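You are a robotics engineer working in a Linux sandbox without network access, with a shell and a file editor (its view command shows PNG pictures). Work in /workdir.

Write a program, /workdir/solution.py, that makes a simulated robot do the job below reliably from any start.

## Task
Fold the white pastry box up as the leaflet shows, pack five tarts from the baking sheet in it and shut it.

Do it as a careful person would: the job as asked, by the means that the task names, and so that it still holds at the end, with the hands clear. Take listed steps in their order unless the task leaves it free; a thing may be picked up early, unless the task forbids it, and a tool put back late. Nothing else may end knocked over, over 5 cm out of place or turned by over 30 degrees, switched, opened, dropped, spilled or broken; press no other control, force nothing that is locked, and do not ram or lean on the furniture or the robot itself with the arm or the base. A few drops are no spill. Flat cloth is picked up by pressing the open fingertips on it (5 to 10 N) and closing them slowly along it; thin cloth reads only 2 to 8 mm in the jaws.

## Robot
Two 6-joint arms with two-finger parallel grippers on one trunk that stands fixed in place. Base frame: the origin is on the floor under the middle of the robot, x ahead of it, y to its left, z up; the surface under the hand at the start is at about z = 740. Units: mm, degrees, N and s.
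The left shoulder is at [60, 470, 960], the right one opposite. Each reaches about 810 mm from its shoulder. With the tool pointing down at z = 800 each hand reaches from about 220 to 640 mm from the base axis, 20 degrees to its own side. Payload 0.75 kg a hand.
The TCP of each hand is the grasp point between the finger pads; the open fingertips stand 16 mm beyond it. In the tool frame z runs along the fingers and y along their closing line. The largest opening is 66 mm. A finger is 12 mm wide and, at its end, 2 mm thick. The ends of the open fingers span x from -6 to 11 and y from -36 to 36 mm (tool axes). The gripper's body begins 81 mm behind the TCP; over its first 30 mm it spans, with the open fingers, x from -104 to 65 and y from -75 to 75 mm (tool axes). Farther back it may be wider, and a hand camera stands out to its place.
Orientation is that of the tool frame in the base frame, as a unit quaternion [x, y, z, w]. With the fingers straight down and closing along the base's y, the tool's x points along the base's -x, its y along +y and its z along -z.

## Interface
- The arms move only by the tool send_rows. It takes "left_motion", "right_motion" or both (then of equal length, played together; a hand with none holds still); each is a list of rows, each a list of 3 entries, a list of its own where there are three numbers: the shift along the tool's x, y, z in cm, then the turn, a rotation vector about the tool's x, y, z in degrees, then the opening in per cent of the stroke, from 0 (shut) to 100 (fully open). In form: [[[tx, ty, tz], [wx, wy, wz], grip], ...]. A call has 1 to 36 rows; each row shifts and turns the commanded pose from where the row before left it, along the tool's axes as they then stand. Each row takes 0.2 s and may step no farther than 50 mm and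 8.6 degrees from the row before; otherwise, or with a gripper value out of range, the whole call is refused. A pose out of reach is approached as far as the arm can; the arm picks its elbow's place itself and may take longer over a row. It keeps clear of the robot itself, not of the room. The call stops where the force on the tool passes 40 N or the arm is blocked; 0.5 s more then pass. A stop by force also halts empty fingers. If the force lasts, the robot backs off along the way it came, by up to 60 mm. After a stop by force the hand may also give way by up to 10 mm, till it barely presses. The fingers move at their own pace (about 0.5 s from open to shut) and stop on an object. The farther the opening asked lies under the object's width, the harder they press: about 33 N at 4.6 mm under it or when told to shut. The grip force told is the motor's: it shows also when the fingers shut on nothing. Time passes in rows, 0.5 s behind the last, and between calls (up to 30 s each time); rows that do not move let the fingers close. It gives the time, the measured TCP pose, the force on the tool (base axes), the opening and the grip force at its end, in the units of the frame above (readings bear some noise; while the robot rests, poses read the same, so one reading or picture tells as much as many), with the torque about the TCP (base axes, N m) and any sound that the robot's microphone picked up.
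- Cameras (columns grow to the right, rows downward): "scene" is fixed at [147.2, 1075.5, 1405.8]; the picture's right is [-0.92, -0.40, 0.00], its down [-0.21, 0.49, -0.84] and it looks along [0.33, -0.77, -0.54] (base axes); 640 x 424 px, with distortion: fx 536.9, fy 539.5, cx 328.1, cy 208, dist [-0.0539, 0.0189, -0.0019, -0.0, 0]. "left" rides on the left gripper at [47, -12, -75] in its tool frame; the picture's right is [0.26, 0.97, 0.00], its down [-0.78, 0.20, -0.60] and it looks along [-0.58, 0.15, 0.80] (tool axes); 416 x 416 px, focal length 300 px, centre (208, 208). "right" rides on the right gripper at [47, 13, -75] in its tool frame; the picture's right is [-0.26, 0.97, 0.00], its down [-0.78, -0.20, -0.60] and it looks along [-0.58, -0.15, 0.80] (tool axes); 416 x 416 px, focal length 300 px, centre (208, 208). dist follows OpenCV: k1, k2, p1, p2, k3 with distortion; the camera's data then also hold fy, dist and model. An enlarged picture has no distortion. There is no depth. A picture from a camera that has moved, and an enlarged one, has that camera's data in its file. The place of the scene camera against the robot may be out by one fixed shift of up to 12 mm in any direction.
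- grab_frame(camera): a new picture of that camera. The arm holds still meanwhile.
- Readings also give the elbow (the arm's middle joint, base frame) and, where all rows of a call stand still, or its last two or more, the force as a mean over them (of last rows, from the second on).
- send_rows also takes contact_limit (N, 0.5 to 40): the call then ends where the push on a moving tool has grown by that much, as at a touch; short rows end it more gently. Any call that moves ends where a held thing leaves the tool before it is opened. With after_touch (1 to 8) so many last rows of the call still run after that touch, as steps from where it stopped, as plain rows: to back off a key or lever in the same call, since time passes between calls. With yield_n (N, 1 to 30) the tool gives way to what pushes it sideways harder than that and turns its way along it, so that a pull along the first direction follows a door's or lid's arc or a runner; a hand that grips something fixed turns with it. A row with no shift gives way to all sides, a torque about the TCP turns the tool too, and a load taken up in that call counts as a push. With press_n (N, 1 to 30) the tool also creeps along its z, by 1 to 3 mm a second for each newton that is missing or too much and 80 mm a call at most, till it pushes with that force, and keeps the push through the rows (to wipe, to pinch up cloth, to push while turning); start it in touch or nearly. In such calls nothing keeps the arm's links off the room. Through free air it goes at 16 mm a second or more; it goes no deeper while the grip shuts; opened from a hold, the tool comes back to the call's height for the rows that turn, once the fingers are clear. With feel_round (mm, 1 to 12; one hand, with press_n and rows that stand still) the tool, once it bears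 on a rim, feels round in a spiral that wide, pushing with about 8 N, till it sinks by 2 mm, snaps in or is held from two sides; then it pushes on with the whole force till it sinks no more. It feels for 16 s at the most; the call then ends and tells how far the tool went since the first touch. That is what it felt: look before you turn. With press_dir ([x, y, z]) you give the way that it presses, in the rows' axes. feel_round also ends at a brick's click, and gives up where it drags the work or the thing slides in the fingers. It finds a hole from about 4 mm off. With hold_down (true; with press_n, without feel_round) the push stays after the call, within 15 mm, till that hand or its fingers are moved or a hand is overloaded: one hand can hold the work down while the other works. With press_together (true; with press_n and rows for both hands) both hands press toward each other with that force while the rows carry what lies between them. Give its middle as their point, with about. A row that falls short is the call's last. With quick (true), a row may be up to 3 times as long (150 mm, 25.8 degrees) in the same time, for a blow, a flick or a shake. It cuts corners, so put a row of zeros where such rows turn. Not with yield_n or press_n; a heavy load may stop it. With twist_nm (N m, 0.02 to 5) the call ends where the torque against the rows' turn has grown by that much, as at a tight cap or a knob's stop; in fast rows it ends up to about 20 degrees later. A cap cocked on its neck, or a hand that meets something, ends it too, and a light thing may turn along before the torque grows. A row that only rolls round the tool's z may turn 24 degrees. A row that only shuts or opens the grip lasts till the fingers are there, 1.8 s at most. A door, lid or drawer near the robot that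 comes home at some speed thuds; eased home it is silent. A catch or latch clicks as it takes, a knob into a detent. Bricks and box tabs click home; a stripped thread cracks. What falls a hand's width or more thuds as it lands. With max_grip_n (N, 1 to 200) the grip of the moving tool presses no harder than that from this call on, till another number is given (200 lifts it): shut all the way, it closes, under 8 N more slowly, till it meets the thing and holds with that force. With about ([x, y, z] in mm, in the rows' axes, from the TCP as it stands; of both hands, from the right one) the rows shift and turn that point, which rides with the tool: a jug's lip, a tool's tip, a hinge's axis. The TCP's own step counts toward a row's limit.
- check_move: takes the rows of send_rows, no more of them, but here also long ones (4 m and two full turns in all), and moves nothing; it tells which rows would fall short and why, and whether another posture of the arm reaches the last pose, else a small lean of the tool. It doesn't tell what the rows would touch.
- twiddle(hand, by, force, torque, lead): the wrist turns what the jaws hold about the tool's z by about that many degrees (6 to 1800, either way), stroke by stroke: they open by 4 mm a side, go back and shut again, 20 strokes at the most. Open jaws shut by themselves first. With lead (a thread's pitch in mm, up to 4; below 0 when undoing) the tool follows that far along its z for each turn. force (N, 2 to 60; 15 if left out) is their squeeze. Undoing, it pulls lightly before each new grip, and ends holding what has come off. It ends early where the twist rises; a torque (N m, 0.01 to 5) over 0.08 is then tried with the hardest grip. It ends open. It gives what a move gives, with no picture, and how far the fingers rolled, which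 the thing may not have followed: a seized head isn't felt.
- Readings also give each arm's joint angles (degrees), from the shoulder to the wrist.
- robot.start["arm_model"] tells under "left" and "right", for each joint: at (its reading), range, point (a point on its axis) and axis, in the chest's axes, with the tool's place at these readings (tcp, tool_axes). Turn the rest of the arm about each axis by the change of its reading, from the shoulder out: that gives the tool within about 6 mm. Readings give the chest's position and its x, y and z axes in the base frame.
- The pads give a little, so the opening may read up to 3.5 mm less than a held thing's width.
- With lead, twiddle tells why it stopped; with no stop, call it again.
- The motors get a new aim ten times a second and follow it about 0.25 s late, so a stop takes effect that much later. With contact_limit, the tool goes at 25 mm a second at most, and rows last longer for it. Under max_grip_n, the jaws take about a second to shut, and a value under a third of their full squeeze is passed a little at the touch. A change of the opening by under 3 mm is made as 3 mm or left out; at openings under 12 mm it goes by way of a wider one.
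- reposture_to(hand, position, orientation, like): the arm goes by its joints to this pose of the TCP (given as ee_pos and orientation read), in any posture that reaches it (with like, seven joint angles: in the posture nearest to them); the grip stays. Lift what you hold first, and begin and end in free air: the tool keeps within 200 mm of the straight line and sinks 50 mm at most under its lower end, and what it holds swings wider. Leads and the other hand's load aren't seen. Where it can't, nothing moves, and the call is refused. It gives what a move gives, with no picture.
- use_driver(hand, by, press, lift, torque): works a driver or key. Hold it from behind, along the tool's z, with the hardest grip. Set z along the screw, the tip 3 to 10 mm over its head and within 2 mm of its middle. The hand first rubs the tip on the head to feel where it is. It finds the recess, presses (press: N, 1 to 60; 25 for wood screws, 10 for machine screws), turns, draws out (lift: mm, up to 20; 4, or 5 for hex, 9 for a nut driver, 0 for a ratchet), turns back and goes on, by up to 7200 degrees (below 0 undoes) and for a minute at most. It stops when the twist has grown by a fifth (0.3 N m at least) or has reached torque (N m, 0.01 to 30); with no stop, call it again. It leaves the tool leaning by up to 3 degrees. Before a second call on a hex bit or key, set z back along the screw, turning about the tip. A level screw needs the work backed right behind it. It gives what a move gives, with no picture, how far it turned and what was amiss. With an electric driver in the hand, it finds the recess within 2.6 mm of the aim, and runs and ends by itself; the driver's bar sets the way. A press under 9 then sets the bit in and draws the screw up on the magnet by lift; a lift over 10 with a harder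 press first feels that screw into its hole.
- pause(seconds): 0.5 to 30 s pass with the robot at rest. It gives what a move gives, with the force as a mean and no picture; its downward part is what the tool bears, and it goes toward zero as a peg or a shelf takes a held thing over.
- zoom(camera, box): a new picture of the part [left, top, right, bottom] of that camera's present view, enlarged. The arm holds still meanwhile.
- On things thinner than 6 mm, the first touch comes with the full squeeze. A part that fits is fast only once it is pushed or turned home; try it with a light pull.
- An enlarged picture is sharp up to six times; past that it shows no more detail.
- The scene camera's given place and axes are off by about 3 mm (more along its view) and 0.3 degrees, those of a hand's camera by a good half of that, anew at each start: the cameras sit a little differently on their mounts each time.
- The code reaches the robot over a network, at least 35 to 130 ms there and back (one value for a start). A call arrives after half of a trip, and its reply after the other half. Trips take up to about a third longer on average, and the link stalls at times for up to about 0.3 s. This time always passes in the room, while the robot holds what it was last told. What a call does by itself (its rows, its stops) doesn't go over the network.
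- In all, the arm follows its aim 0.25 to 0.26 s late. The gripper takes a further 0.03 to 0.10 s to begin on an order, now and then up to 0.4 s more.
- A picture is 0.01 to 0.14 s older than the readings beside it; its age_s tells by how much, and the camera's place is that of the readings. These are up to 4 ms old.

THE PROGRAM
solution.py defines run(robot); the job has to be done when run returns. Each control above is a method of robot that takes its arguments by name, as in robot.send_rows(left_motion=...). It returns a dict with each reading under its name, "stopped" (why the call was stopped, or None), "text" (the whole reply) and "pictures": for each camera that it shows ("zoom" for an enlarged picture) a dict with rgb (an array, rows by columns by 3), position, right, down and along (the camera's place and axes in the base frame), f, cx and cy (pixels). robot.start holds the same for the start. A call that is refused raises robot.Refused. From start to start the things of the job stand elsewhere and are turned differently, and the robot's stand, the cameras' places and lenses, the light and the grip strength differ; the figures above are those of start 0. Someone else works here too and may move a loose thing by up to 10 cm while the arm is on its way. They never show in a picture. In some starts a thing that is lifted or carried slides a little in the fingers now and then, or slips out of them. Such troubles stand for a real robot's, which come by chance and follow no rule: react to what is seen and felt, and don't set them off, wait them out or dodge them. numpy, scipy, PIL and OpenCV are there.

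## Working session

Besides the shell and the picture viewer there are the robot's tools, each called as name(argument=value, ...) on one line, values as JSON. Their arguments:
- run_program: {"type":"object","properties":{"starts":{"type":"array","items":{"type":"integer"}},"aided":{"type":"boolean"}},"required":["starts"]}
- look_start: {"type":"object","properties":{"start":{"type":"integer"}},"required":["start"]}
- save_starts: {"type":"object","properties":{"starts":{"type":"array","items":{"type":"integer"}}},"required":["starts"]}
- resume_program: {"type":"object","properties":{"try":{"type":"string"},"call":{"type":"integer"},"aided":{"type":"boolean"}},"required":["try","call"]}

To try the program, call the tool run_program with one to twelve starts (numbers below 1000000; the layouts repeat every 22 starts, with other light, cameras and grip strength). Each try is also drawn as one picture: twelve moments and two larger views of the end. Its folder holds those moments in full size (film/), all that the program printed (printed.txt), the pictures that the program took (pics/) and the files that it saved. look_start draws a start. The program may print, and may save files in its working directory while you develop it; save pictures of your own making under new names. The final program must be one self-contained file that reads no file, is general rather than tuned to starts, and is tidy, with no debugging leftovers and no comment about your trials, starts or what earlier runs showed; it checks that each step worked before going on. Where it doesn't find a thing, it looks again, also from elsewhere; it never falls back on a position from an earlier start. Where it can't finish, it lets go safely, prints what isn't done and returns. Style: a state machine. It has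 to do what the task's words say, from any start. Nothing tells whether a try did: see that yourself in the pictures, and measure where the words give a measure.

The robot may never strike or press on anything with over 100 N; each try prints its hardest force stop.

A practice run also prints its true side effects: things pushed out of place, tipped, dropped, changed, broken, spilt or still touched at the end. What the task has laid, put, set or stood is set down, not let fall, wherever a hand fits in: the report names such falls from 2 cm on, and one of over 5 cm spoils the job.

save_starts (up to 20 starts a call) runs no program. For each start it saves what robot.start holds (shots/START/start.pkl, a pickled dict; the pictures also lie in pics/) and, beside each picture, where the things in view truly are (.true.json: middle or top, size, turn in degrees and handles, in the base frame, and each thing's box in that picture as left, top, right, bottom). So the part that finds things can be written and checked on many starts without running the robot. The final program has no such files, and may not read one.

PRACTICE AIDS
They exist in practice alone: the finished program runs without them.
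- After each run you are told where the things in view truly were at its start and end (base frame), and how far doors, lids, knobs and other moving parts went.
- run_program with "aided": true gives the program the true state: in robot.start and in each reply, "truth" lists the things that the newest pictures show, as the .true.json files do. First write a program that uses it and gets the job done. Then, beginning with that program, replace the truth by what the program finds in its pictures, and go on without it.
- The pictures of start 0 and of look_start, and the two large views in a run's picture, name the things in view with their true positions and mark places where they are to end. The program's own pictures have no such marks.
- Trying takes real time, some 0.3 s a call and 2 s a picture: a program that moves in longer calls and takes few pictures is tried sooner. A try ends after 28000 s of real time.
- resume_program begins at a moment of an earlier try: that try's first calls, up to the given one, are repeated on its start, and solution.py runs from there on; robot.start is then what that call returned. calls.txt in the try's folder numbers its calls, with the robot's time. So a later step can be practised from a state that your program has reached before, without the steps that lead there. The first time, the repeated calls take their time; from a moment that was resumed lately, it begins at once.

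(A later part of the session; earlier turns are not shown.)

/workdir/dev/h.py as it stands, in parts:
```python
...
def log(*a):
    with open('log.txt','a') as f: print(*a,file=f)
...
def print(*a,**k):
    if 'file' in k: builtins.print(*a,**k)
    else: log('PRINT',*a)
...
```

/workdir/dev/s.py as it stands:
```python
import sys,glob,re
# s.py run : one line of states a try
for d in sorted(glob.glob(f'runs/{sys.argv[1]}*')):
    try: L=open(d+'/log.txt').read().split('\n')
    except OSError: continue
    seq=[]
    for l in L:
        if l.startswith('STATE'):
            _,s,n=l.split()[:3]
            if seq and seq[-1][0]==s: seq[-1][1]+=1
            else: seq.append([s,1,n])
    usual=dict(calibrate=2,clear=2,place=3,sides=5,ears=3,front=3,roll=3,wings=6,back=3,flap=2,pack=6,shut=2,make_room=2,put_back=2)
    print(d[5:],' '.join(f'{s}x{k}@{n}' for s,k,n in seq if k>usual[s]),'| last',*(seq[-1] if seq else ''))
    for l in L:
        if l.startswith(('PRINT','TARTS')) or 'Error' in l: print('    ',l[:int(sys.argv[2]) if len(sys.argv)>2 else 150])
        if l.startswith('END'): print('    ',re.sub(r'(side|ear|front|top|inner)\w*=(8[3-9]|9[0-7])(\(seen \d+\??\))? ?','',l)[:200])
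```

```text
truly, parts that move: white pastry box right side turns from 90 (shut) to 0 (open) degrees: 0 at the start, 0 to 155.2 on the way, 89.9 at the end; white pastry box right back ear turns from 90 (shut) to 0 (open) degrees: 0 at the start, -60.2 to 149.2 on the way, 89.4 at the end; white pastry box back wall turns from 90 (shut) to 0 (open) degrees: -0 at the start, -0.6 to 90.6 on the way, 87.1 at the end; white pastry box right front ear turns from 90 (shut) to 0 (open) degrees: -0 at the start, -60.2 to 153.3 on the way, 89.6 at the end; white pastry box right lid wing turns from 90 (shut) to 0 (open) degrees: 0 at the start, 0 to 91.4 on the way, 90.5 at the end; white pastry box front wall turns from 90 (shut) to 0 (open) degrees: -0 at the start, -0 to 90.6 on the way, 89.3 at the end; white pastry box lid turns from 90 (shut) to 0 (open) degrees: -0 at the start, -0.1 to 92.1 on the way, 92.1 at the end; white pastry box wall top turns from 90 (shut) to 0 (open) degrees: -0 at the start, -0 to 98.5 on the way, 87.4 at the end

start 9: the program ran to its end; ended at 1073 s after 732 calls; force stops 2, the hardest at 40 N; side effects: none; picture: runs/065_start9/film.png
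truly, at the start (base frame, mm): white pastry box middle [252.0, 225.0, 741.0], turned -88.0 degrees; tart middle [415.0, -145.0, 753.0], turned 14.0 degrees; white pastry box inside top [253.0, 225.0, 743.0], turned -88.0 degrees; tart middle [338.0, -123.0, 753.0], turned -66.0 degrees; tart middle [321.0, -35.0, 753.0], turned -106.0 degrees; tart middle [475.0, -79.0, 753.0], turned 54.0 degrees; tart middle [398.0, -57.0, 753.0], turned -26.0 degrees; white pastry box back wall middle [348.0, 228.0, 741.0], turned to -0.0 degrees (shut 90.0, open 0.0); white pastry box right back ear middle [351.0, 106.0, 741.0], turned to 0.0 degrees (shut 90.0, open 0.0); white pastry box lid middle [440.0, 230.0, 741.0], turned to -0.0 degrees (shut 90.0, open 0.0); white pastry box right lid wing middle [446.0, 119.0, 741.0], turned to 0.0 degrees (shut 90.0, open 0.0); white pastry box right side middle [255.0, 103.0, 741.0], turned to 0.0 degrees (shut 90.0, open 0.0); white pastry box lid flap middle [527.0, 233.0, 741.0], turned to 0.0 degrees (shut 90.0, open 0.0); white pastry box left lid wing middle [439.0, 342.0, 741.0], turned to 0.0 degrees (shut 90.0, open 0.0); white pastry box left back ear middle [344.0, 349.0, 741.0], turned to 0.0 degrees (shut 90.0, open 0.0); white pastry box left side middle [248.0, 346.0, 741.0], turned to 0.0 degrees (shut 90.0, open 0.0)
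truly, at the end (base frame, mm): white pastry box middle [377.0, 122.0, 741.0], turned -1.0 degrees; white pastry box left back ear middle [305.0, 195.0, 764.0], turned to 89.3 degrees (shut 90.0, open 0.0); white pastry box back wall middle [379.0, 197.0, 764.0], turned to 86.9 degrees (shut 90.0, open 0.0); white pastry box lid middle [377.0, 130.0, 791.0], turned to 89.7 degrees (shut 90.0, open 0.0); white pastry box left lid wing middle [282.0, 128.0, 774.0], turned to 89.9 degrees (shut 90.0, open 0.0); white pastry box left side middle [278.0, 125.0, 764.0], turned to 89.7 degrees (shut 90.0, open 0.0); white pastry box wall top middle [375.0, 51.0, 787.0], turned to 89.2 degrees (shut 90.0, open 0.0); white pastry box lid flap middle [375.0, 59.0, 776.0], turned to 88.9 degrees (shut 90.0, open 0.0); white pastry box left front ear middle [305.0, 53.0, 764.0], turned to 89.6 degrees (shut 90.0, open 0.0); white pastry box right lid wing middle [472.0, 123.0, 774.0], turned to 89.7 degrees (shut 90.0, open 0.0); baking sheet middle [385.0, -95.0, 744.0], turned -107.0 degrees; white pastry box inner wall middle [375.0, 55.0, 765.0], turned to 89.9 degrees (shut 90.0, open 0.0); white pastry box right side middle [476.0, 120.0, 764.0], turned to 89.9 degrees (shut 90.0, open 0.0); white pastry box front wall middle [375.0, 48.0, 764.0], turned to 89.3 degrees (shut 90.0, open 0.0); leaflet middle [605.0, 562.0, 873.0], turned -108.0 degrees
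truly, parts that move: white pastry box back wall turns from 90 (shut) to 0 (open) degrees: -0 at the start, -0.6 to 90.6 on the way, 86.9 at the end; white pastry box right back ear turns from 90 (shut) to 0 (open) degrees: 0 at the start, -59.4 to 150.2 on the way, 89.4 at the end; white pastry box lid turns from 90 (shut) to 0 (open) degrees: -0 at the start, -0.1 to 89.8 on the way, 89.7 at the end; white pastry box right lid wing turns from 90 (shut) to 0 (open) degrees: 0 at the start, 0 to 90.5 on the way, 89.7 at the end; white pastry box right side turns from 90 (shut) to 0 (open) degrees: 0 at the start, 0 to 155 on the way, 89.9 at the end; white pastry box lid flap turns from 90 (shut) to 0 (open) degrees: 0 at the start, 0 to 112.9 on the way, 88.9 at the end; white pastry box left lid wing turns from 90 (shut) to 0 (open) degrees: 0 at the start, 0 to 96.2 on the way, 89.9 at the end; white pastry box left back ear turns from 90 (shut) to 0 (open) degrees: 0 at the start, -46 to 155 on the way, 89.3 at the end

start 10: the program ran to its end; ended at 994 s after 617 calls; force stops 0; side effects: tart sheet was pushed out of place; picture: runs/065_start10/film.png
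truly, at the start (base frame, mm): white pastry box middle [315.0, 187.0, 741.0], turned -82.0 degrees; tart middle [552.0, -124.0, 753.0], turned 157.0 degrees; white pastry box inside top [317.0, 187.0, 743.0], turned -82.0 degrees; tart middle [629.0, -142.0, 753.0], turned 77.0 degrees; tart middle [474.0, -106.0, 753.0], turned -123.0 degrees; tart middle [531.0, -37.0, 753.0], turned -163.0 degrees; tart middle [609.0, -55.0, 753.0], turned 117.0 degrees; white pastry box right front ear middle [235.0, 52.0, 741.0], turned to -0.0 degrees (shut 90.0, open 0.0); white pastry box right side middle [333.0, 67.0, 741.0], turned to 0.0 degrees (shut 90.0, open 0.0); white pastry box front wall middle [219.0, 173.0, 741.0], turned to -0.0 degrees (shut 90.0, open 0.0); white pastry box wall top middle [194.0, 169.0, 741.0], turned to -0.0 degrees (shut 90.0, open 0.0); white pastry box right back ear middle [428.0, 81.0, 741.0], turned to 0.0 degrees (shut 90.0, open 0.0); white pastry box back wall middle [411.0, 201.0, 741.0], turned to -0.0 degrees (shut 90.0, open 0.0); white pastry box left front ear middle [199.0, 293.0, 741.0], turned to -0.0 degrees (shut 90.0, open 0.0); white pastry box left side middle [297.0, 307.0, 741.0], turned to 0.0 degrees (shut 90.0, open 0.0); white pastry box left back ear middle [392.0, 321.0, 741.0], turned to 0.0 degrees (shut 90.0, open 0.0)
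truly, at the end (base frame, mm): white pastry box middle [372.0, -98.0, 741.0], turned -3.0 degrees; tart middle [459.0, -335.0, 753.0], turned 170.0 degrees; white pastry box inside top [372.0, -96.0, 743.0], turned -3.0 degrees; tart middle [539.0, -335.0, 753.0], turned 90.0 degrees; tart middle [379.0, -335.0, 753.0], turned -109.0 degrees; tart middle [419.0, -255.0, 753.0], turned -150.0 degrees; tart middle [500.0, -254.0, 753.0], turned 130.0 degrees; white pastry box lid flap middle [381.0, 101.0, 898.0], turned to 1.3 degrees (shut 90.0, open 0.0); white pastry box wall top middle [368.0, -169.0, 787.0], turned to 86.3 degrees (shut 90.0, open 0.0); white pastry box front wall middle [368.0, -172.0, 764.0], turned to 89.4 degrees (shut 90.0, open 0.0); white pastry box inner wall middle [368.0, -165.0, 765.0], turned to 92.7 degrees (shut 90.0, open 0.0); white pastry box left lid wing middle [284.0, 42.0, 841.0], turned to 90.8 degrees (shut 90.0, open 0.0); white pastry box left side middle [273.0, -93.0, 764.0], turned to 90.1 degrees (shut 90.0, open 0.0); white pastry box lid middle [379.0, 49.0, 829.0], turned to 8.0 degrees (shut 90.0, open 0.0); baking sheet middle [460.0, -294.0, 744.0], turned 90.0 degrees; white pastry box right side middle [471.0, -103.0, 764.0], turned to 89.9 degrees (shut 90.0, open 0.0)
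truly, parts that move: white pastry box right front ear turns from 90 (shut) to 0 (open) degrees: -0 at the start, -64.4 to 152.9 on the way, 89.8 at the end; white pastry box right side turns from 90 (shut) to 0 (open) degrees: 0 at the start, 0 to 156.5 on the way, 89.9 at the end; white pastry box front wall turns from 90 (shut) to 0 (open) degrees: -0 at the start, -0 to 90.6 on the way, 89.4 at the end; white pastry box wall top turns from 90 (shut) to 0 (open) degrees: -0 at the start, -0 to 98.6 on the way, 86.3 at the end; white pastry box right back ear turns from 90 (shut) to 0 (open) degrees: 0 at the start, -64.3 to 151.4 on the way, 88.5 at the end; white pastry box back wall turns from 90 (shut) to 0 (open) degrees: -0 at the start, -0.6 to 90.6 on the way, 45.1 at the end; white pastry box left front ear turns from 90 (shut) to 0 (open) degrees: -0 at the start, -65.2 to 151.2 on the way, 89.6 at the end; white pastry box left side turns from 90 (shut) to 0 (open) degrees: 0 at the start, 0 to 156.8 on the way, 90.1 at the end

start 12: the program ran to its end; ended at 1036 s after 673 calls; force stops 0; side effects: none; picture: runs/065_start12/film.png
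truly, at the start (base frame, mm): white pastry box middle [340.0, 175.0, 741.0], turned -84.0 degrees; tart middle [380.0, -123.0, 753.0], turned -108.0 degrees; white pastry box inside top [342.0, 176.0, 743.0], turned -84.0 degrees; tart middle [440.0, -69.0, 753.0], turned 172.0 degrees; tart middle [464.0, -156.0, 753.0], turned -148.0 degrees; tart middle [523.0, -102.0, 753.0], turned 132.0 degrees; tart middle [404.0, -209.0, 753.0], turned -68.0 degrees; white pastry box back wall middle [437.0, 185.0, 741.0], turned to -0.0 degrees (shut 90.0, open 0.0); white pastry box left back ear middle [424.0, 306.0, 741.0], turned to 0.0 degrees (shut 90.0, open 0.0); white pastry box lid middle [528.0, 194.0, 741.0], turned to -0.0 degrees (shut 90.0, open 0.0); white pastry box left side middle [329.0, 296.0, 741.0], turned to 0.0 degrees (shut 90.0, open 0.0); white pastry box right back ear middle [448.0, 64.0, 741.0], turned to 0.0 degrees (shut 90.0, open 0.0); white pastry box left lid wing middle [520.0, 305.0, 741.0], turned to 0.0 degrees (shut 90.0, open 0.0); white pastry box right side middle [352.0, 54.0, 741.0], turned to 0.0 degrees (shut 90.0, open 0.0); white pastry box front wall middle [244.0, 166.0, 741.0], turned to -0.0 degrees (shut 90.0, open 0.0); white pastry box right lid wing middle [541.0, 83.0, 741.0], turned to 0.0 degrees (shut 90.0, open 0.0)
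truly, at the end (base frame, mm): white pastry box middle [380.0, 121.0, 741.0], turned 0.0 degrees; white pastry box left back ear middle [306.0, 192.0, 764.0], turned to 89.4 degrees (shut 90.0, open 0.0); white pastry box back wall middle [380.0, 196.0, 764.0], turned to 87.0 degrees (shut 90.0, open 0.0); white pastry box lid middle [380.0, 129.0, 790.0], turned to 90.5 degrees (shut 90.0, open 0.0); white pastry box left lid wing middle [286.0, 125.0, 773.0], turned to 90.1 degrees (shut 90.0, open 0.0); white pastry box left side middle [281.0, 121.0, 764.0], turned to 89.8 degrees (shut 90.0, open 0.0); white pastry box wall top middle [380.0, 50.0, 787.0], turned to 89.3 degrees (shut 90.0, open 0.0); white pastry box lid flap middle [380.0, 58.0, 774.0], turned to 88.4 degrees (shut 90.0, open 0.0); white pastry box right lid wing middle [475.0, 125.0, 773.0], turned to 90.1 degrees (shut 90.0, open 0.0); white pastry box left front ear middle [310.0, 50.0, 764.0], turned to 89.6 degrees (shut 90.0, open 0.0); baking sheet middle [443.0, -128.0, 744.0], turned 131.0 degrees; white pastry box inner wall middle [380.0, 54.0, 765.0], turned to 89.8 degrees (shut 90.0, open 0.0); white pastry box right side middle [479.0, 121.0, 764.0], turned to 89.9 degrees (shut 90.0, open 0.0); white pastry box front wall middle [380.0, 47.0, 764.0], turned to 89.3 degrees (shut 90.0, open 0.0)
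truly, parts that move: white pastry box back wall turns from 90 (shut) to 0 (open) degrees: -0 at the start, -0.7 to 90.6 on the way, 87 at the end; white pastry box left back ear turns from 90 (shut) to 0 (open) degrees: 0 at the start, -59 to 151.7 on the way, 89.4 at the end; white pastry box lid turns from 90 (shut) to 0 (open) degrees: -0 at the start, -0.1 to 90.5 on the way, 90.5 at the end; white pastry box left side turns from 90 (shut) to 0 (open) degrees: 0 at the start, 0 to 154.9 on the way, 89.8 at the end; white pastry box right back ear turns from 90 (shut) to 0 (open) degrees: 0 at the start, -67.1 to 151.1 on the way, 89.4 at the end; white pastry box left lid wing turns from 90 (shut) to 0 (open) degrees: 0 at the start, 0 to 91.3 on the way, 90.1 at the end; white pastry box right side turns from 90 (shut) to 0 (open) degrees: 0 at the start, 0 to 157.4 on the way, 89.9 at the end; white pastry box front wall turns from 90 (shut) to 0 (open) degrees: -0 at the start, -0 to 90.6 on the way, 89.3 at the end

start 13: the program ran to its end; ended at 1112 s after 748 calls; force stops 0; side effects: none; picture: runs/065_start13/film.png
truly, at the start (base frame, mm): white pastry box middle [332.0, 233.0, 741.0], turned -122.0 degrees; tart middle [483.0, -57.0, 753.0], turned -141.0 degrees; white pastry box inside top [334.0, 233.0, 743.0], turned -122.0 degrees; tart middle [584.0, -182.0, 753.0], turned 19.0 degrees; tart middle [496.0, -201.0, 753.0], turned -21.0 degrees; tart middle [533.0, -120.0, 753.0], turned -61.0 degrees; tart middle [446.0, -139.0, 753.0], turned -101.0 degrees; white pastry box back wall middle [414.0, 182.0, 741.0], turned to -0.0 degrees (shut 90.0, open 0.0); white pastry box right back ear middle [349.0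, 79.0, 741.0], turned to 0.0 degrees (shut 90.0, open 0.0); white pastry box lid middle [492.0, 133.0, 741.0], turned to 0.0 degrees (shut 90.0, open 0.0); white pastry box right side middle [267.0, 130.0, 741.0], turned to 0.0 degrees (shut 90.0, open 0.0); white pastry box left back ear middle [478.0, 285.0, 741.0], turned to 0.0 degrees (shut 90.0, open 0.0); white pastry box left side middle [397.0, 336.0, 741.0], turned to 0.0 degrees (shut 90.0, open 0.0); white pastry box right lid wing middle [435.0, 37.0, 741.0], turned to 0.0 degrees (shut 90.0, open 0.0); white pastry box front wall middle [250.0, 285.0, 741.0], turned to -0.0 degrees (shut 90.0, open 0.0); white pastry box left lid wing middle [553.0, 226.0, 741.0], turned to 0.0 degrees (shut 90.0, open 0.0)
truly, at the end (base frame, mm): white pastry box middle [386.0, 108.0, 741.0], turned -2.0 degrees; white pastry box left back ear middle [315.0, 182.0, 764.0], turned to 89.4 degrees (shut 90.0, open 0.0); white pastry box back wall middle [389.0, 183.0, 764.0], turned to 87.1 degrees (shut 90.0, open 0.0); white pastry box left lid wing middle [291.0, 116.0, 771.0], turned to 89.8 degrees (shut 90.0, open 0.0); white pastry box lid middle [386.0, 115.0, 788.0], turned to 91.7 degrees (shut 90.0, open 0.0); white pastry box left side middle [287.0, 112.0, 764.0], turned to 89.9 degrees (shut 90.0, open 0.0); white pastry box wall top middle [383.0, 37.0, 787.0], turned to 87.1 degrees (shut 90.0, open 0.0); white pastry box left front ear middle [312.0, 40.0, 764.0], turned to 89.6 degrees (shut 90.0, open 0.0); white pastry box lid flap middle [383.0, 45.0, 771.0], turned to 87.5 degrees (shut 90.0, open 0.0); white pastry box right lid wing middle [480.0, 108.0, 771.0], turned to 89.7 degrees (shut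 90.0, open 0.0); white pastry box inner wall middle [383.0, 41.0, 765.0], turned to 92.0 degrees (shut 90.0, open 0.0); white pastry box right side middle [484.0, 104.0, 764.0], turned to 90.9 degrees (shut 90.0, open 0.0); white pastry box front wall middle [383.0, 34.0, 764.0], turned to 89.3 degrees (shut 90.0, open 0.0); baking sheet middle [500.0, -147.0, 744.0], turned -142.0 degrees
truly, parts that move: white pastry box back wall turns from 90 (shut) to 0 (open) degrees: -0 at the start, -0.8 to 90.6 on the way, 87.1 at the end; white pastry box right back ear turns from 90 (shut) to 0 (open) degrees: 0 at the start, -65.5 to 153 on the way, 89.4 at the end; white pastry box lid turns from 90 (shut) to 0 (open) degrees: 0 at the start, -0.1 to 91.7 on the way, 91.7 at the end; white pastry box right side turns from 90 (shut) to 0 (open) degrees: 0 at the start, 0 to 156.8 on the way, 90.9 at the end; white pastry box left back ear turns from 90 (shut) to 0 (open) degrees: 0 at the start, -60.4 to 153.1 on the way, 89.4 at the end; white pastry box left side turns from 90 (shut) to 0 (open) degrees: 0 at the start, 0 to 155.3 on the way, 89.9 at the end; white pastry box right lid wing turns from 90 (shut) to 0 (open) degrees: 0 at the start, 0 to 91.1 on the way, 89.7 at the end; white pastry box front wall turns from 90 (shut) to 0 (open) degrees: -0 at the start, -0 to 90.6 on the way, 89.3 at the end

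start 16: the program ran to its end; ended at 1092 s after 733 calls; force stops 0; side effects: none; picture: runs/065_start16/film.png
truly, at the start (base frame, mm): white pastry box middle [348.0, 258.0, 741.0], turned -104.0 degrees; tart middle [525.0, -43.0, 753.0], turned 125.0 degrees; white pastry box inside top [350.0, 257.0, 743.0], turned -104.0 degrees; tart middle [394.0, -135.0, 753.0], turned -75.0 degrees; tart middle [446.0, -1.0, 753.0], turned 165.0 degrees; tart middle [381.0, -47.0, 753.0], turned -115.0 degrees; tart middle [460.0, -89.0, 753.0], turned -155.0 degrees; white pastry box right side middle [319.0, 140.0, 741.0], turned to 0.0 degrees (shut 90.0, open 0.0); white pastry box back wall middle [442.0, 234.0, 741.0], turned to -0.0 degrees (shut 90.0, open 0.0); white pastry box right back ear middle [412.0, 117.0, 741.0], turned to 0.0 degrees (shut 90.0, open 0.0); white pastry box front wall middle [254.0, 281.0, 741.0], turned to -0.0 degrees (shut 90.0, open 0.0); white pastry box right front ear middle [222.0, 164.0, 741.0], turned to -0.0 degrees (shut 90.0, open 0.0); white pastry box lid middle [531.0, 212.0, 741.0], turned to 0.0 degrees (shut 90.0, open 0.0); white pastry box right lid wing middle [507.0, 103.0, 741.0], turned to 0.0 degrees (shut 90.0, open 0.0); white pastry box wall top middle [229.0, 287.0, 741.0], turned to -0.0 degrees (shut 90.0, open 0.0); white pastry box left side middle [378.0, 376.0, 741.0], turned to 0.0 degrees (shut 90.0, open 0.0)
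truly, at the end (base frame, mm): white pastry box middle [383.0, 186.0, 741.0], turned -1.0 degrees; white pastry box left back ear middle [310.0, 258.0, 764.0], turned to 89.4 degrees (shut 90.0, open 0.0); white pastry box lid middle [383.0, 193.0, 788.0], turned to 91.9 degrees (shut 90.0, open 0.0); white pastry box left lid wing middle [288.0, 191.0, 771.0], turned to 89.8 degrees (shut 90.0, open 0.0); white pastry box left side middle [284.0, 187.0, 764.0], turned to 89.9 degrees (shut 90.0, open 0.0); white pastry box back wall middle [384.0, 261.0, 764.0], turned to 87.1 degrees (shut 90.0, open 0.0); white pastry box wall top middle [381.0, 115.0, 787.0], turned to 88.2 degrees (shut 90.0, open 0.0); white pastry box lid flap middle [382.0, 123.0, 771.0], turned to 87.4 degrees (shut 90.0, open 0.0); white pastry box inner wall middle [382.0, 118.0, 765.0], turned to 90.9 degrees (shut 90.0, open 0.0); white pastry box front wall middle [381.0, 111.0, 764.0], turned to 89.3 degrees (shut 90.0, open 0.0); white pastry box right lid wing middle [477.0, 188.0, 771.0], turned to 89.7 degrees (shut 90.0, open 0.0); white pastry box right side middle [482.0, 184.0, 764.0], turned to 89.7 degrees (shut 90.0, open 0.0); baking sheet middle [439.0, -58.0, 744.0], turned 125.0 degrees
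truly, parts that move: white pastry box right side turns from 90 (shut) to 0 (open) degrees: 0 at the start, 0 to 155.5 on the way, 89.7 at the end; white pastry box back wall turns from 90 (shut) to 0 (open) degrees: -0 at the start, -0.7 to 90.6 on the way, 87.1 at the end; white pastry box right back ear turns from 90 (shut) to 0 (open) degrees: 0 at the start, -61 to 149.4 on the way, 89.4 at the end; white pastry box front wall turns from 90 (shut) to 0 (open) degrees: -0 at the start, -0 to 90.6 on the way, 89.3 at the end; white pastry box right front ear turns from 90 (shut) to 0 (open) degrees: -0 at the start, -61 to 153.1 on the way, 89.6 at the end; white pastry box lid turns from 90 (shut) to 0 (open) degrees: 0 at the start, -0.1 to 92 on the way, 91.9 at the end; white pastry box right lid wing turns from 90 (shut) to 0 (open) degrees: 0 at the start, 0 to 90.7 on the way, 89.7 at the end; white pastry box wall top turns from 90 (shut) to 0 (open) degrees: -0 at the start, -0 to 98.5 on the way, 88.2 at the end

start 17: the program ran to its end; ended at 1089 s after 715 calls; force stops 0; side effects: none; picture: runs/065_start17/film.png
truly, at the start (base frame, mm): white pastry box middle [312.0, 84.0, 741.0], turned -87.0 degrees; tart middle [490.0, -304.0, 753.0], turned -9.0 degrees; white pastry box inside top [314.0, 84.0, 743.0], turned -87.0 degrees; tart middle [403.0, -281.0, 753.0], turned -49.0 degrees; tart middle [474.0, -225.0, 753.0], turned -89.0 degrees; tart middle [458.0, -147.0, 753.0], turned -169.0 degrees; tart middle [388.0, -202.0, 753.0], turned -129.0 degrees; white pastry box back wall middle [409.0, 88.0, 741.0], turned to -0.0 degrees (shut 90.0, open 0.0); white pastry box right side middle [318.0, -38.0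, 741.0], turned to 0.0 degrees (shut 90.0, open 0.0); white pastry box right back ear middle [414.0, -33.0, 741.0], turned to 0.0 degrees (shut 90.0, open 0.0); white pastry box front wall middle [216.0, 79.0, 741.0], turned to -0.0 degrees (shut 90.0, open 0.0); white pastry box left side middle [306.0, 205.0, 741.0], turned to 0.0 degrees (shut 90.0, open 0.0); white pastry box left back ear middle [402.0, 210.0, 741.0], turned to 0.0 degrees (shut 90.0, open 0.0); white pastry box lid middle [500.0, 93.0, 741.0], turned to 0.0 degrees (shut 90.0, open 0.0); white pastry box right front ear middle [219.0, -43.0, 741.0], turned to -0.0 degrees (shut 90.0, open 0.0); white pastry box right lid wing middle [509.0, -18.0, 741.0], turned to 0.0 degrees (shut 90.0, open 0.0)
truly, at the end (base frame, mm): white pastry box middle [375.0, 5.0, 741.0], turned -1.0 degrees; baking sheet middle [439.0, -237.0, 744.0], turned -168.0 degrees; white pastry box wall top middle [374.0, -66.0, 787.0], turned to 86.6 degrees (shut 90.0, open 0.0); white pastry box back wall middle [375.0, 80.0, 764.0], turned to 87.1 degrees (shut 90.0, open 0.0); white pastry box left front ear middle [304.0, -65.0, 764.0], turned to 89.6 degrees (shut 90.0, open 0.0); white pastry box front wall middle [374.0, -69.0, 764.0], turned to 89.4 degrees (shut 90.0, open 0.0); white pastry box inner wall middle [374.0, -62.0, 765.0], turned to 92.5 degrees (shut 90.0, open 0.0); white pastry box lid flap middle [374.0, -58.0, 769.0], turned to 86.9 degrees (shut 90.0, open 0.0); white pastry box lid middle [375.0, 12.0, 787.0], turned to 92.6 degrees (shut 90.0, open 0.0); white pastry box left lid wing middle [280.0, 10.0, 770.0], turned to 90.4 degrees (shut 90.0, open 0.0); white pastry box left side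 middle [276.0, 6.0, 764.0], turned to 90.3 degrees (shut 90.0, open 0.0); white pastry box right lid wing middle [469.0, 8.0, 770.0], turned to 89.3 degrees (shut 90.0, open 0.0); white pastry box right side middle [473.0, 4.0, 764.0], turned to 90.9 degrees (shut 90.0, open 0.0); leaflet middle [648.0, 520.0, 873.0], turned -93.0 degrees
truly, parts that move: white pastry box back wall turns from 90 (shut) to 0 (open) degrees: -0 at the start, -1 to 90.6 on the way, 87.1 at the end; white pastry box right side turns from 90 (shut) to 0 (open) degrees: 0 at the start, 0 to 158.9 on the way, 90.9 at the end; white pastry box right back ear turns from 90 (shut) to 0 (open) degrees: 0 at the start, -72.2 to 148.1 on the way, 89.4 at the end; white pastry box front wall turns from 90 (shut) to 0 (open) degrees: -0 at the start, -0 to 90.7 on the way, 89.4 at the end; white pastry box left side turns from 90 (shut) to 0 (open) degrees: 0 at the start, 0 to 152.5 on the way, 90.3 at the end; white pastry box left back ear turns from 90 (shut) to 0 (open) degrees: 0 at the start, -51.1 to 150.7 on the way, 89.4 at the end; white pastry box lid turns from 90 (shut) to 0 (open) degrees: 0 at the start, -0.7 to 92.6 on the way, 92.6 at the end; white pastry box right front ear turns from 90 (shut) to 0 (open) degrees: -0 at the start, -72.2 to 149.7 on the way, 89.6 at the end
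```

```bash
cd /workdir; python dev/s.py 065 130 | awk '!s[$0]++'
```

```text
065_start0 sidesx6@78 wingsx7@314 shutx6@631 | last shut 6 631
     TARTS [(-23, -18, 11), (-24, 44, 11), (30, 57, 11), (17, -57, 11), (37, 0, 11)]
     PRINT Not done: shutting the lid; pushing the box off the baking sheet's place; putting the baking sheet back
     END 1351.2 box[ 379. -129.   91.][380,-126,91] back=52(seen 83) lid=54(seen 72?) flap=19(seen 70?) wingL=89 wingR=88 sheet[467.0, -292.0],-88.0
065_start10 backx7@416 | last back 7 416
     PRINT Not done: raising the back wall; folding the lid's flap; packing five tarts; shutting the lid; pushing the box off the bakin
     END 994.4 box[ 377. -101.   87.][372,-98,87] back=45(seen 50?) lid=8(seen 15?) wingL=91 wingR=90 sheet[460.0, -294.0],90.0
065_start12 wingsx7@295 | last put_back 2 652
     TARTS [(-24, -19, 11), (-22, 43, 11), (32, 58, 11), (18, -56, 11), (35, -1, 11)]
     END 1036.0 box[378. 121.  90.][380,121,90] back=87 lid=90 flap=88(seen 45) wingL=90 wingR=90 sheet[443.0, -128.0],131.0
065_start13 placex4@44 sidesx6@100 wingsx7@343 put_backx3@705 | last put_back 3 705
     TARTS [(-23, -16, 11), (-25, 44, 11), (31, 58, 11), (19, -58, 11), (35, 0, 11)]
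     PRINT While putting the baking sheet back: a move was stopped: stopped in row 3 (right hand): the held thing left the tool; the co
     END 1112.2 box[381. 107.  88.][386,108,88] back=87 lid=92(seen 109) flap=88(seen 58) wingL=90 wingR=90 sheet[500.0, -147.0],-142.0
065_start16 placex4@46 earsx4@178 | last put_back 2 711
     TARTS [(-24, -18, 11), (-22, 43, 11), (33, 60, 11), (18, -57, 11), (35, 0, 11)]
     END 1091.5 box[380. 187.  89.][383,186,89] back=87 lid=92 flap=87(seen 48) wingL=90 wingR=90 sheet[439.0, -58.0],125.0
065_start17 flapx3@441 | last put_back 2 693
     TARTS [(-24, -18, 11), (-25, 41, 11), (30, 55, 11), (18, -57, 11), (35, 0, 11)]
     END 1089.2 box[375.   7.  90.][375,5,89] back=87(seen 83) lid=93(seen 110) flap=87(seen 69) wingL=90 wingR=89 sheet[439.0, -237.0],-168.0
065_start2 sidesx6@78 packx16@475 | last pack 16 475
     PRINT While packing five tarts: no tart is in sight
     PRINT Not done: packing five tarts; shutting the lid; pushing the box off the baking sheet's place; putting the baking sheet back
     END 1200.6 box[370. -98.  90.][372,-95,89] back=43 lid=5 flap=45(seen 40) wingL=91 wingR=90 sheet[465.0, -296.0],-92.0
065_start4 sidesx7@81 wingsx7@347 packx16@527 | last pack 16 527
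     PRINT While packing five tarts: a move was stopped: stopped in row 1 (right hand): the force on the tool passed its limit at 40 N 
     PRINT While packing five tarts: a move was stopped: stopped in row 7 (right hand): the held thing left the tool; the commanded pos
     END 1241.5 box[ 376. -103.   90.][375,-103,90] back=43 lid=6 flap=45(seen 40) wingL=91 wingR=90 sheet[466.0, -299.0],89.0
065_start5 wingsx7@300 | last put_back 2 690
     TARTS [(-25, -18, 11), (-25, 43, 11), (30, 59, 11), (17, -55, 11), (33, -3, 11)]
     END 1054.9 box[373. 150.  89.][377,152,89] back=87 lid=93 flap=87(seen 43) wingL=90 wingR=91 sheet[375.0, -91.0],-47.0
065_start6 sidesx6@85 wingsx7@336 put_backx3@708 | last put_back 3 708
     TARTS [(-24, -18, 11), (-27, 41, 11), (29, 58, 11), (15, -59, 11), (34, -1, 11)]
     END 1120.2 box[380. 201.  89.][378,205,89] back=87 lid=90 flap=88(seen 126) wingL=90 wingR=90 sheet[489.0, -44.0],-133.0
065_start8  | last put_back 2 625
     TARTS [(-24, -18, 11), (-22, 44, 11), (32, 56, 11), (17, -53, 11), (35, -1, 11)]
     END 1028.0 box[372. 151.  90.][371,152,90] back=87 lid=92 flap=87(seen 48) wingL=91 wingR=90 sheet[438.0, -101.0],-143.0
065_start9 placex5@44 wingsx7@330 | last put_back 2 711
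     PRINT While sliding the blank between the hands: a move was stopped: stopped in row 6 (left hand): the force on the tool passed it
     PRINT While sliding the blank between the hands: a move was stopped: stopped in row 5 (left hand): the force on the tool passed it
     TARTS [(-25, -17, 11), (-25, 43, 11), (32, 59, 11), (18, -56, 11), (35, -2, 11)]
     END 1073.5 box[376. 125.  89.][377,122,89] back=87 lid=90 flap=89(seen 52) wingL=90 wingR=90 sheet[385.0, -95.0],-107.0
```

```bash
cd /workdir; cat dev/l.py; python dev/l.py 065_start2 pack 170 | head -60
```

```text
import sys,glob,re
# l.py run state [width] : the log of these states, with unchanged angles left out
for d in sorted(glob.glob(f'runs/{sys.argv[1]}*')):
    on=False; last={}; print('##',d[5:])
    for l in open(d+'/log.txt').read().split('\n'):
        if l.startswith('MARK'):
            w=re.findall(r'(\w+)=(-?\d+)(\(seen[^)]*\))?',l.split(']',2)[-1]); ch=[f'{a}={b}{c}' for a,b,c in w if a not in last or abs(int(b)-last[a][0])>2 or (c and not last[a][1]) or '?' in c]; last.update({a:(int(b),c) for a,b,c in w})
            l='M'+l.split()[1]+' '+re.sub(r'[. ]+',' ',l[l.index('box')+3:l.index(']',l.index(']')+1)+1])+' '+' '.join(ch)
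        if l.startswith('STATE'): on=l.split()[1] in sys.argv[2].split(','); continue
        if on and not re.match(r'\s+survey \d+: (\d) of \1',l):
            l=re.sub(r'\.(?=[ \]])','',re.sub(r' +',' ',l)).replace('[ ','[').replace(' ]',']').replace('lag','')
            if len(sys.argv)>4 and sys.argv[4]=='m': 
                if l[:1]=='M': print(l[:int(sys.argv[3])],end='; ')
            else: print(l[:int(sys.argv[3]) if len(sys.argv)>3 else 170])
    print()
## 065_start2
 64 look_down [370 -101] 
 66 look_down [464 -299] 
 67 gripped [372,-96,90] flap=45 r:[0.2 -0.2 1.2] F[0 0 7] g46
 68 down [372,-96,90] r:[0.5 0 -1.1] F[2 2 3] g45
M498 [370 -100 90][372,-96,90] 
 69 look_down [370 -100] [(-25, -18, 11)]
 71 look_down [464 -299] [(-25, -18, 11)]
 72 gripped [372,-96,90] r:[-1.7 2.1 -0.8] F[4 2 -1] g47
 73 down [372,-96,90] r:[-0.3 1.6 -0.4] F[3 2 6] g44
M532 [370 -100 90][372,-96,90] 
 74 look_down [370 -100] [(-25, -18, 11), (-23, 42, 11)]
 76 look_down [464 -299] [(-25, -18, 11), (-23, 42, 11)]
 77 gripped [372,-96,90] r:[0.1 0.4 -0.9] F[1 1 3] g48
 78 down [373,-96,90] r:[-1.4 -0.5 -0.7] F[-2 -1 7] g44
M567 [370 -100 90][373,-96,90] 
 79 look_down [370 -100] [(-26, -17, 11), (-25, 43, 11), (30, 61, 11)]
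 81 look_down [464 -299] [(-26, -17, 11), (-25, 43, 11), (30, 61, 11)]
 82 gripped [373,-94,89] earBL=86 r:[0.4 0.4 2.5] F[-7 -4 2] g48
 83 down [373,-95,89] r:[-2.2 2.2 -3.4] F[4 6 16] g44
M597 [370 -98 90][373,-95,89] earBL=86(seen 89)
 84 look_down [370 -98] [(-26, -18, 11), (-28, 41, 11), (19, 66, 9), (26, 61, 24)]
 86 look_down [464 -299] [(-26, -18, 11), (-28, 41, 11), (19, 66, 9), (26, 61, 24)]
 87 gripped [372,-95,89] r:[1.5 -0.6 2.1] F[-1 1 2] g49
 88 down [372,-95,89] r:[-0.6 -0.2 0.8] F[-11 -11 2] g44
M626 [370 -98 90][372,-95,89] 
 89 look_down [370 -98] [(-26, -18, 11), (-28, 41, 11), (19, 66, 9), (26, 61, 24), (20, -57, 11)]
 91 look_down [464 -299] [(-26, -18, 11), (-28, 41, 11), (19, 66, 9), (26, 61, 24)]
 92 look_down [520 -170] [(-26, -18, 11), (-28, 41, 11), (19, 66, 9), (26, 61, 24), (20, -57, 11)]
 93 look_down [330 -260] [(-26, -18, 11), (-28, 41, 11), (19, 66, 9), (26, 61, 24), (20, -57, 11)]
 94 look_down [560 -300] [(-26, -18, 11), (-28, 41, 11), (19, 66, 9), (26, 61, 24)]
 95 look_down [520 -40] [(-26, -18, 11), (-28, 41, 11), (19, 66, 9), (26, 61, 24), (20, -57, 11)]
PRINT While packing five tarts: no tart is in sight
M639 [370 -98 90][372,-95,89] 
 97 look_down [370 -98] [(-26, -18, 11), (-28, 41, 11), (19, 66, 9), (26, 61, 24), (20, -57, 11)]
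 99 look_down [464 -299] [(-26, -18, 11), (-28, 41, 11), (19, 66, 9), (26, 61, 24), (20, -57, 11)]
 100 look_down [520 -170] [(-26, -18, 11), (-28, 41, 11), (19, 66, 9), (26, 61, 24), (20, -57, 11)]
 101 look_down [330 -260] [(-26, -18, 11), (-28, 41, 11), (19, 66, 9), (26, 61, 24), (20, -57, 11)]
 102 look_down [560 -300] [(-26, -18, 11), (-28, 41, 11), (19, 66, 9), (26, 61, 24), (20, -57, 11)]
 103 look_down [520 -40] [(-26, -18, 11), (-28, 41, 11), (19, 66, 9), (26, 61, 24), (20, -57, 11)]
PRINT While packing five tarts: no tart is in sight
M659 [370 -98 90][372,-95,89] 
 105 look_down [370 -98] [(-26, -18, 11), (-28, 41, 11), (19, 66, 9), (26, 61, 24), (20, -57, 11)]
 107 look_down [464 -299] [(-26, -18, 11), (-28, 41, 11), (19, 66, 9), (26, 61, 24), (20, -57, 11)]
 108 look_down [520 -170] [(-26, -18, 11), (-28, 41, 11), (19, 66, 9), (26, 61, 24), (20, -57, 11)]
 109 look_down [330 -260] [(-26, -18, 11), (-28, 41, 11), (19, 66, 9), (26, 61, 24), (20, -57, 11)]
 110 look_down [560 -300] [(-26, -18, 11), (-28, 41, 11), (19, 66, 9), (26, 61, 24), (20, -57, 11)]
 111 look_down [520 -40] [(-26, -18, 11), (-28, 41, 11), (19, 66, 9), (26, 61, 24), (20, -57, 11)]
PRINT While packing five tarts: no tart is in sight
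M679 [370 -98 90][372,-95,89] 
 113 look_down [370 -98] [(-26, -18, 11), (-28, 41, 11), (19, 66, 9), (26, 61, 24), (20, -57, 11)]
 115 look_down [464 -299] [(-26, -18, 11), (-28, 41, 11), (19, 66, 9), (26, 61, 24), (20, -57, 11)]
 116 look_down [520 -170] [(-26, -18, 11), (-28, 41, 11), (19, 66, 9), (26, 61, 24), (20, -57, 11)]
 117 look_down [330 -260] [(-26, -18, 11), (-28, 41, 11), (19, 66, 9), (26, 61, 24), (20, -57, 11)]
 118 look_down [560 -300] [(-26, -18, 11), (-28, 41, 11), (19, 66, 9), (26, 61, 24), (20, -57, 11)]
 119 look_down [520 -40] [(-26, -18, 11), (-28, 41, 11), (19, 66, 9), (26, 61, 24), (20, -57, 11)]
PRINT While packing five tarts: no tart is in sight
M699 [370 -98 90][372,-95,89] 
 121 look_down [370 -98] [(-26, -18, 11), (-28, 41, 11), (19, 66, 9), (26, 61, 24), (20, -57, 11)]
 123 look_down [464 -299] [(-26, -18, 11), (-28, 41, 11), (19, 66, 9), (26, 61, 24), (20, -57, 11)]
```

```bash
cd /workdir; python dev/l.py 065_start4 pack 170 | head -40
```

```text
## 065_start4
 69 look_down [375 -104] 
 71 look_down [464 -300] 
 72 gripped [373,-103,90] flap=45 r:[1.5 -1.4 2] F[-2 -1 3] g48
 73 down [373,-103,90] r:[0.4 -0.4 0.4] F[-2 -2 5] g48
M550 [374 -104 90][373,-103,90] 
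 74 look_down [374 -104] [(-23, -19, 11)]
 76 look_down [464 -300] [(-23, -19, 11)]
M557 [374 -105 90][373,-103,90] 
 77 look_down [374 -105] [(-23, -19, 11)]
 79 look_down [464 -300] [(-23, -19, 11)]
M564 [374 -104 90][373,-103,90] 
 80 look_down [374 -104] [(-23, -19, 11)]
 82 look_down [464 -300] [(-23, -19, 11)]
 83 gripped [373,-103,90] r:[1.7 -0.4 1.5] F[-6 -1 4] g49
 84 down [373,-103,90] r:[-0.3 1.9 -1.5] F[-2 -3 12] g44
M594 [374 -104 90][373,-103,90] 
 85 look_down [374 -104] [(-23, -5, 9), (-23, -11, 24)]
 87 look_down [464 -300] [(-23, -5, 9), (-23, -11, 24)]
 88 gripped [373,-103,90] r:[0.1 0 1.2] F[-1 1 4] g48
 89 down [373,-103,90] r:[-2.3 2.2 -3.8] F[-4 -4 24] g43
M621 [374 -104 90][373,-103,90] 
 90 look_down [374 -104] [(-23, -5, 6), (-24, -2, 11), (-27, -14, 29)]
 92 look_down [464 -300] [(-23, -5, 6), (-24, -2, 11), (-27, -14, 29)]
 93 gripped [373,-103,90] r:[1.5 -1.2 3.5] F[4 2 6] g46
 94 down [373,-103,90] r:[-4.7 4.5 -9.7] F[-6 -7 38] g43
M647 [374 -104 90][373,-103,90] 
 95 look_down [374 -104] [(-21, -5, 6), (-20, -4, 11), (-19, -11, 24), (-16, -21, 38)]
 97 look_down [464 -300] [(-21, -5, 6), (-20, -4, 11), (-19, -11, 24), (-16, -21, 38)]
 98 look_down [520 -170] [(-21, -5, 6), (-20, -4, 11), (-19, -11, 24), (-16, -21, 38)]
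 99 look_down [330 -260] [(-21, -5, 6), (-20, -4, 11), (-19, -11, 24), (-16, -21, 38)]
 100 gripped [374,-103,90] r:[-0.2 -0.5 0] F[-0 -0 5] g49
 >> 677 ['stopped in row 1 (right hand): the force on the tool passed its limit at 40 N (the readings are from after the stop); the commanded pose is now the measured one
PRINT While packing five tarts: a move was stopped: stopped in row 1 (right hand): the force on the tool passed its limit at 40 N (the readings are from after the stop); 
M677 [374 -104 90][374,-103,90] 
 101 down [374,-103,90] r:[0.9 1.1 0.3] F[2 1 3] g44
 103 look_down [375 -103] [(-21, -6, 6), (-19, -5, 11), (-16, -14, 24), (-12, -24, 29)]
 105 look_down [464 -300] [(-21, -6, 6), (-19, -5, 11), (-16, -14, 24), (-12, -24, 29)]
 106 look_down [520 -170] [(-21, -6, 6), (-19, -5, 11), (-16, -14, 24), (-12, -24, 29)]
 107 look_down [330 -260] [(-21, -6, 6), (-19, -5, 11), (-16, -14, 24), (-12, -24, 29)]
```

```bash
cd /workdir; python -c "
import cv2,numpy as np
f=lambda r,n:cv2.imread(f'runs/065_start{r}/snap{n:03d}.jpg')
cv2.imwrite('dev/v.png',np.vstack([np.hstack([f(2,74),f(2,79),f(2,81)]),np.hstack([f(4,74),f(4,80),f(4,79)])]))"; ls runs/065_start2/pics | tail -5; ls runs/065_start2/pics | wc -l
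```

```text
878_right.png
880_right.json
880_right.png
882_right.json
882_right.png
536
```

View /workdir/dev/v.png

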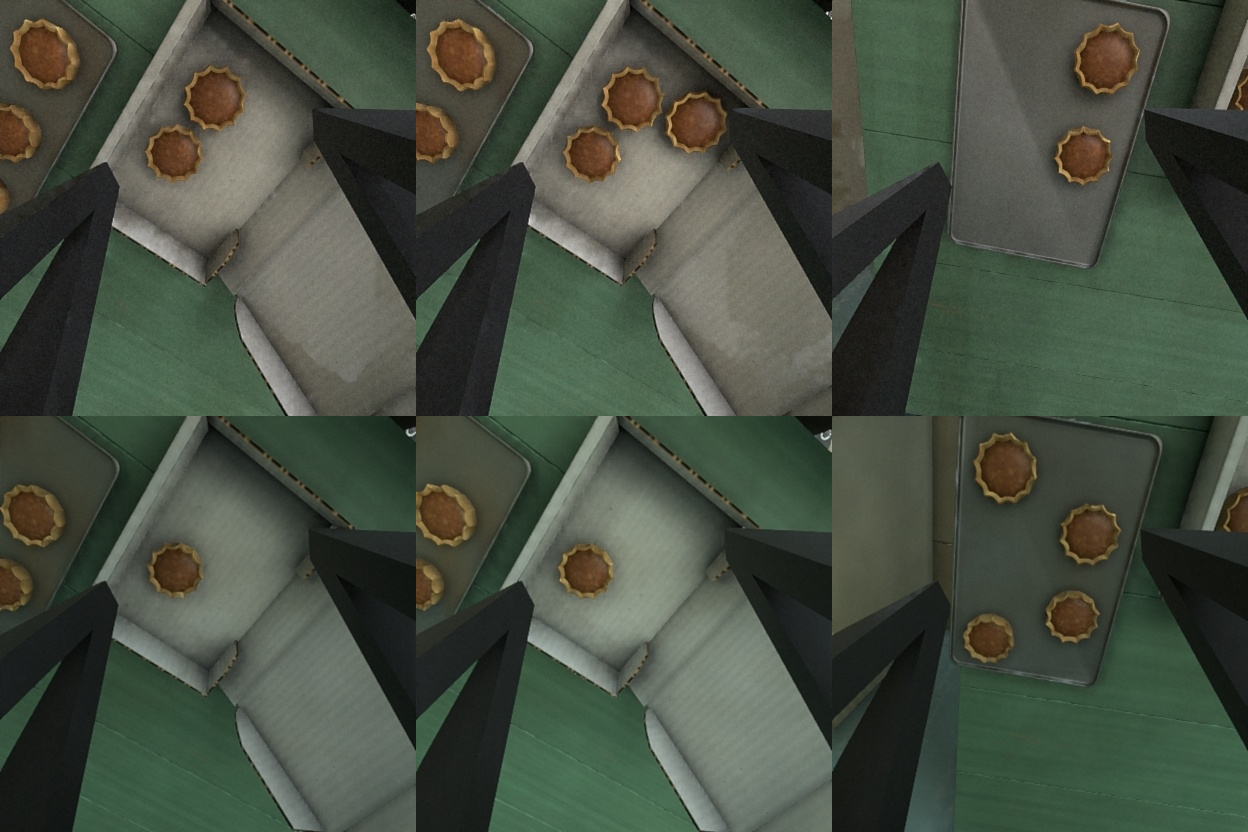

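```bash
cd /workdir; cat > dev/col.py <<'E'
import glob,re,cv2,numpy as np
for d in sorted(glob.glob('runs/06[45]*')):
    ns=[int(l.split()[0]) for l in open(d+'/log.txt') if ' look_down ' in l]
    if not ns: continue
    rows=[]
    for n in ns[:14]:
        im=cv2.GaussianBlur(cv2.imread(f'{d}/snap{n:03d}.jpg')[...,::-1].astype(np.float32),(0,0),1.5)+8
        L=np.log(im); rg=L[...,0]-L[...,1]; bg=L[...,2]-L[...,1]; gr=-rg-bg
        tab=(gr>.3)&(rg<-.05); fin=np.zeros(rg.shape,bool); fin[330:400,10:60]=1; fin[120:150,360:410]=1
        b=cv2.blur(rg,(21,21)); y,x=np.unravel_index(b.argmax(),b.shape)
        br=(L[...,0]>np.percentile(L[...,0],92))&(rg<b.max()-.3)&~tab
        rows.append([np.median(rg[tab]),np.median(bg[tab]),np.median(rg[fin]),np.median(bg[fin]),rg[y,x],bg[y,x],np.median(rg[br]),np.median(bg[br]),np.median(im[...,1][tab])])
    r=np.median(rows,0); print(d[5:].ljust(12),'table %.2f %.2f finger %.2f %.2f fill %.2f %.2f pale %.2f %.2f G%.0f'%tuple(r),' fill-table %.2f %.2f'%(r[4]-r[0],r[5]-r[1]),'pale-table %.2f %.2f'%(r[6]-r[0],r[7]-r[1]))
E
python dev/col.py 2>/dev/null
```

```text
064_start0   table -0.22 -0.24 finger 0.03 -0.13 fill 0.48 -0.51 pale 0.04 -0.08 G103  fill-table 0.71 -0.27 pale-table 0.26 0.16
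064_start1   table -0.25 -0.26 finger -0.02 -0.13 fill 0.46 -0.54 pale 0.03 -0.11 G98  fill-table 0.70 -0.28 pale-table 0.28 0.15
064_start11  table -0.25 -0.26 finger 0.00 -0.09 fill 0.45 -0.52 pale nan nan G114  fill-table 0.71 -0.26 pale-table nan nan
064_start13  table -0.26 -0.28 finger -0.02 -0.12 fill 0.46 -0.55 pale 0.01 -0.10 G104  fill-table 0.72 -0.27 pale-table 0.27 0.18
064_start14  table -0.29 -0.24 finger -0.03 -0.06 fill 0.42 -0.50 pale -0.02 -0.07 G93  fill-table 0.71 -0.26 pale-table 0.27 0.16
064_start15  table -0.28 -0.23 finger -0.00 -0.06 fill 0.44 -0.50 pale 0.01 -0.08 G101  fill-table 0.72 -0.26 pale-table 0.28 0.16
064_start16  table -0.23 -0.27 finger 0.01 -0.05 fill 0.49 -0.57 pale 0.04 -0.11 G109  fill-table 0.72 -0.30 pale-table 0.27 0.16
064_start17  table -0.30 -0.18 finger -0.03 -0.02 fill 0.43 -0.44 pale -0.02 -0.01 G108  fill-table 0.72 -0.26 pale-table 0.27 0.17
064_start19  table -0.30 -0.24 finger -0.03 -0.08 fill 0.42 -0.53 pale -0.01 -0.08 G91  fill-table 0.72 -0.29 pale-table 0.28 0.16
064_start4   table -0.35 -0.25 finger -0.08 -0.09 fill 0.36 -0.53 pale -0.08 -0.10 G98  fill-table 0.71 -0.28 pale-table 0.27 0.16
064_start6   table -0.21 -0.27 finger 0.03 -0.13 fill 0.47 -0.56 pale 0.06 -0.13 G89  fill-table 0.68 -0.29 pale-table 0.27 0.14
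064_start9   table -0.23 -0.30 finger 0.03 -0.13 fill 0.48 -0.59 pale 0.05 -0.13 G97  fill-table 0.71 -0.29 pale-table 0.27 0.16
065_start0   table -0.22 -0.23 finger 0.03 -0.11 fill 0.48 -0.51 pale 0.05 -0.08 G100  fill-table 0.70 -0.27 pale-table 0.27 0.15
065_start10  table -0.23 -0.26 finger -0.01 -0.14 fill 0.45 -0.52 pale 0.02 -0.12 G95  fill-table 0.69 -0.26 pale-table 0.25 0.14
065_start12  table -0.21 -0.28 finger 0.03 -0.12 fill 0.49 -0.57 pale nan nan G117  fill-table 0.71 -0.29 pale-table nan nan
065_start13  table -0.26 -0.28 finger -0.01 -0.11 fill 0.46 -0.56 pale 0.02 -0.10 G100  fill-table 0.71 -0.27 pale-table 0.27 0.18
065_start16  table -0.22 -0.27 finger 0.02 -0.11 fill 0.50 -0.54 pale 0.05 -0.11 G106  fill-table 0.72 -0.28 pale-table 0.27 0.16
065_start17  table -0.30 -0.18 finger -0.04 -0.02 fill 0.42 -0.44 pale -0.02 -0.02 G98  fill-table 0.71 -0.26 pale-table 0.28 0.16
065_start2   table -0.26 -0.23 finger -0.01 -0.06 fill 0.46 -0.52 pale 0.01 -0.09 G102  fill-table 0.71 -0.28 pale-table 0.27 0.15
065_start4   table -0.35 -0.26 finger -0.07 -0.09 fill 0.37 -0.53 pale -0.07 -0.11 G92  fill-table 0.72 -0.28 pale-table 0.28 0.15
065_start5   table -0.31 -0.22 finger -0.07 -0.04 fill 0.42 -0.52 pale -0.02 -0.06 G78  fill-table 0.73 -0.30 pale-table 0.29 0.16
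065_start6   table -0.21 -0.27 finger 0.03 -0.14 fill 0.48 -0.56 pale 0.06 -0.13 G87  fill-table 0.69 -0.29 pale-table 0.27 0.14
065_start8   table -0.28 -0.22 finger -0.00 -0.06 fill 0.42 -0.48 pale nan nan G93  fill-table 0.70 -0.26 pale-table nan nan
065_start9   table -0.23 -0.30 finger 0.03 -0.14 fill 0.48 -0.58 pale 0.05 -0.14 G98  fill-table 0.71 -0.28 pale-table 0.28 0.16
```

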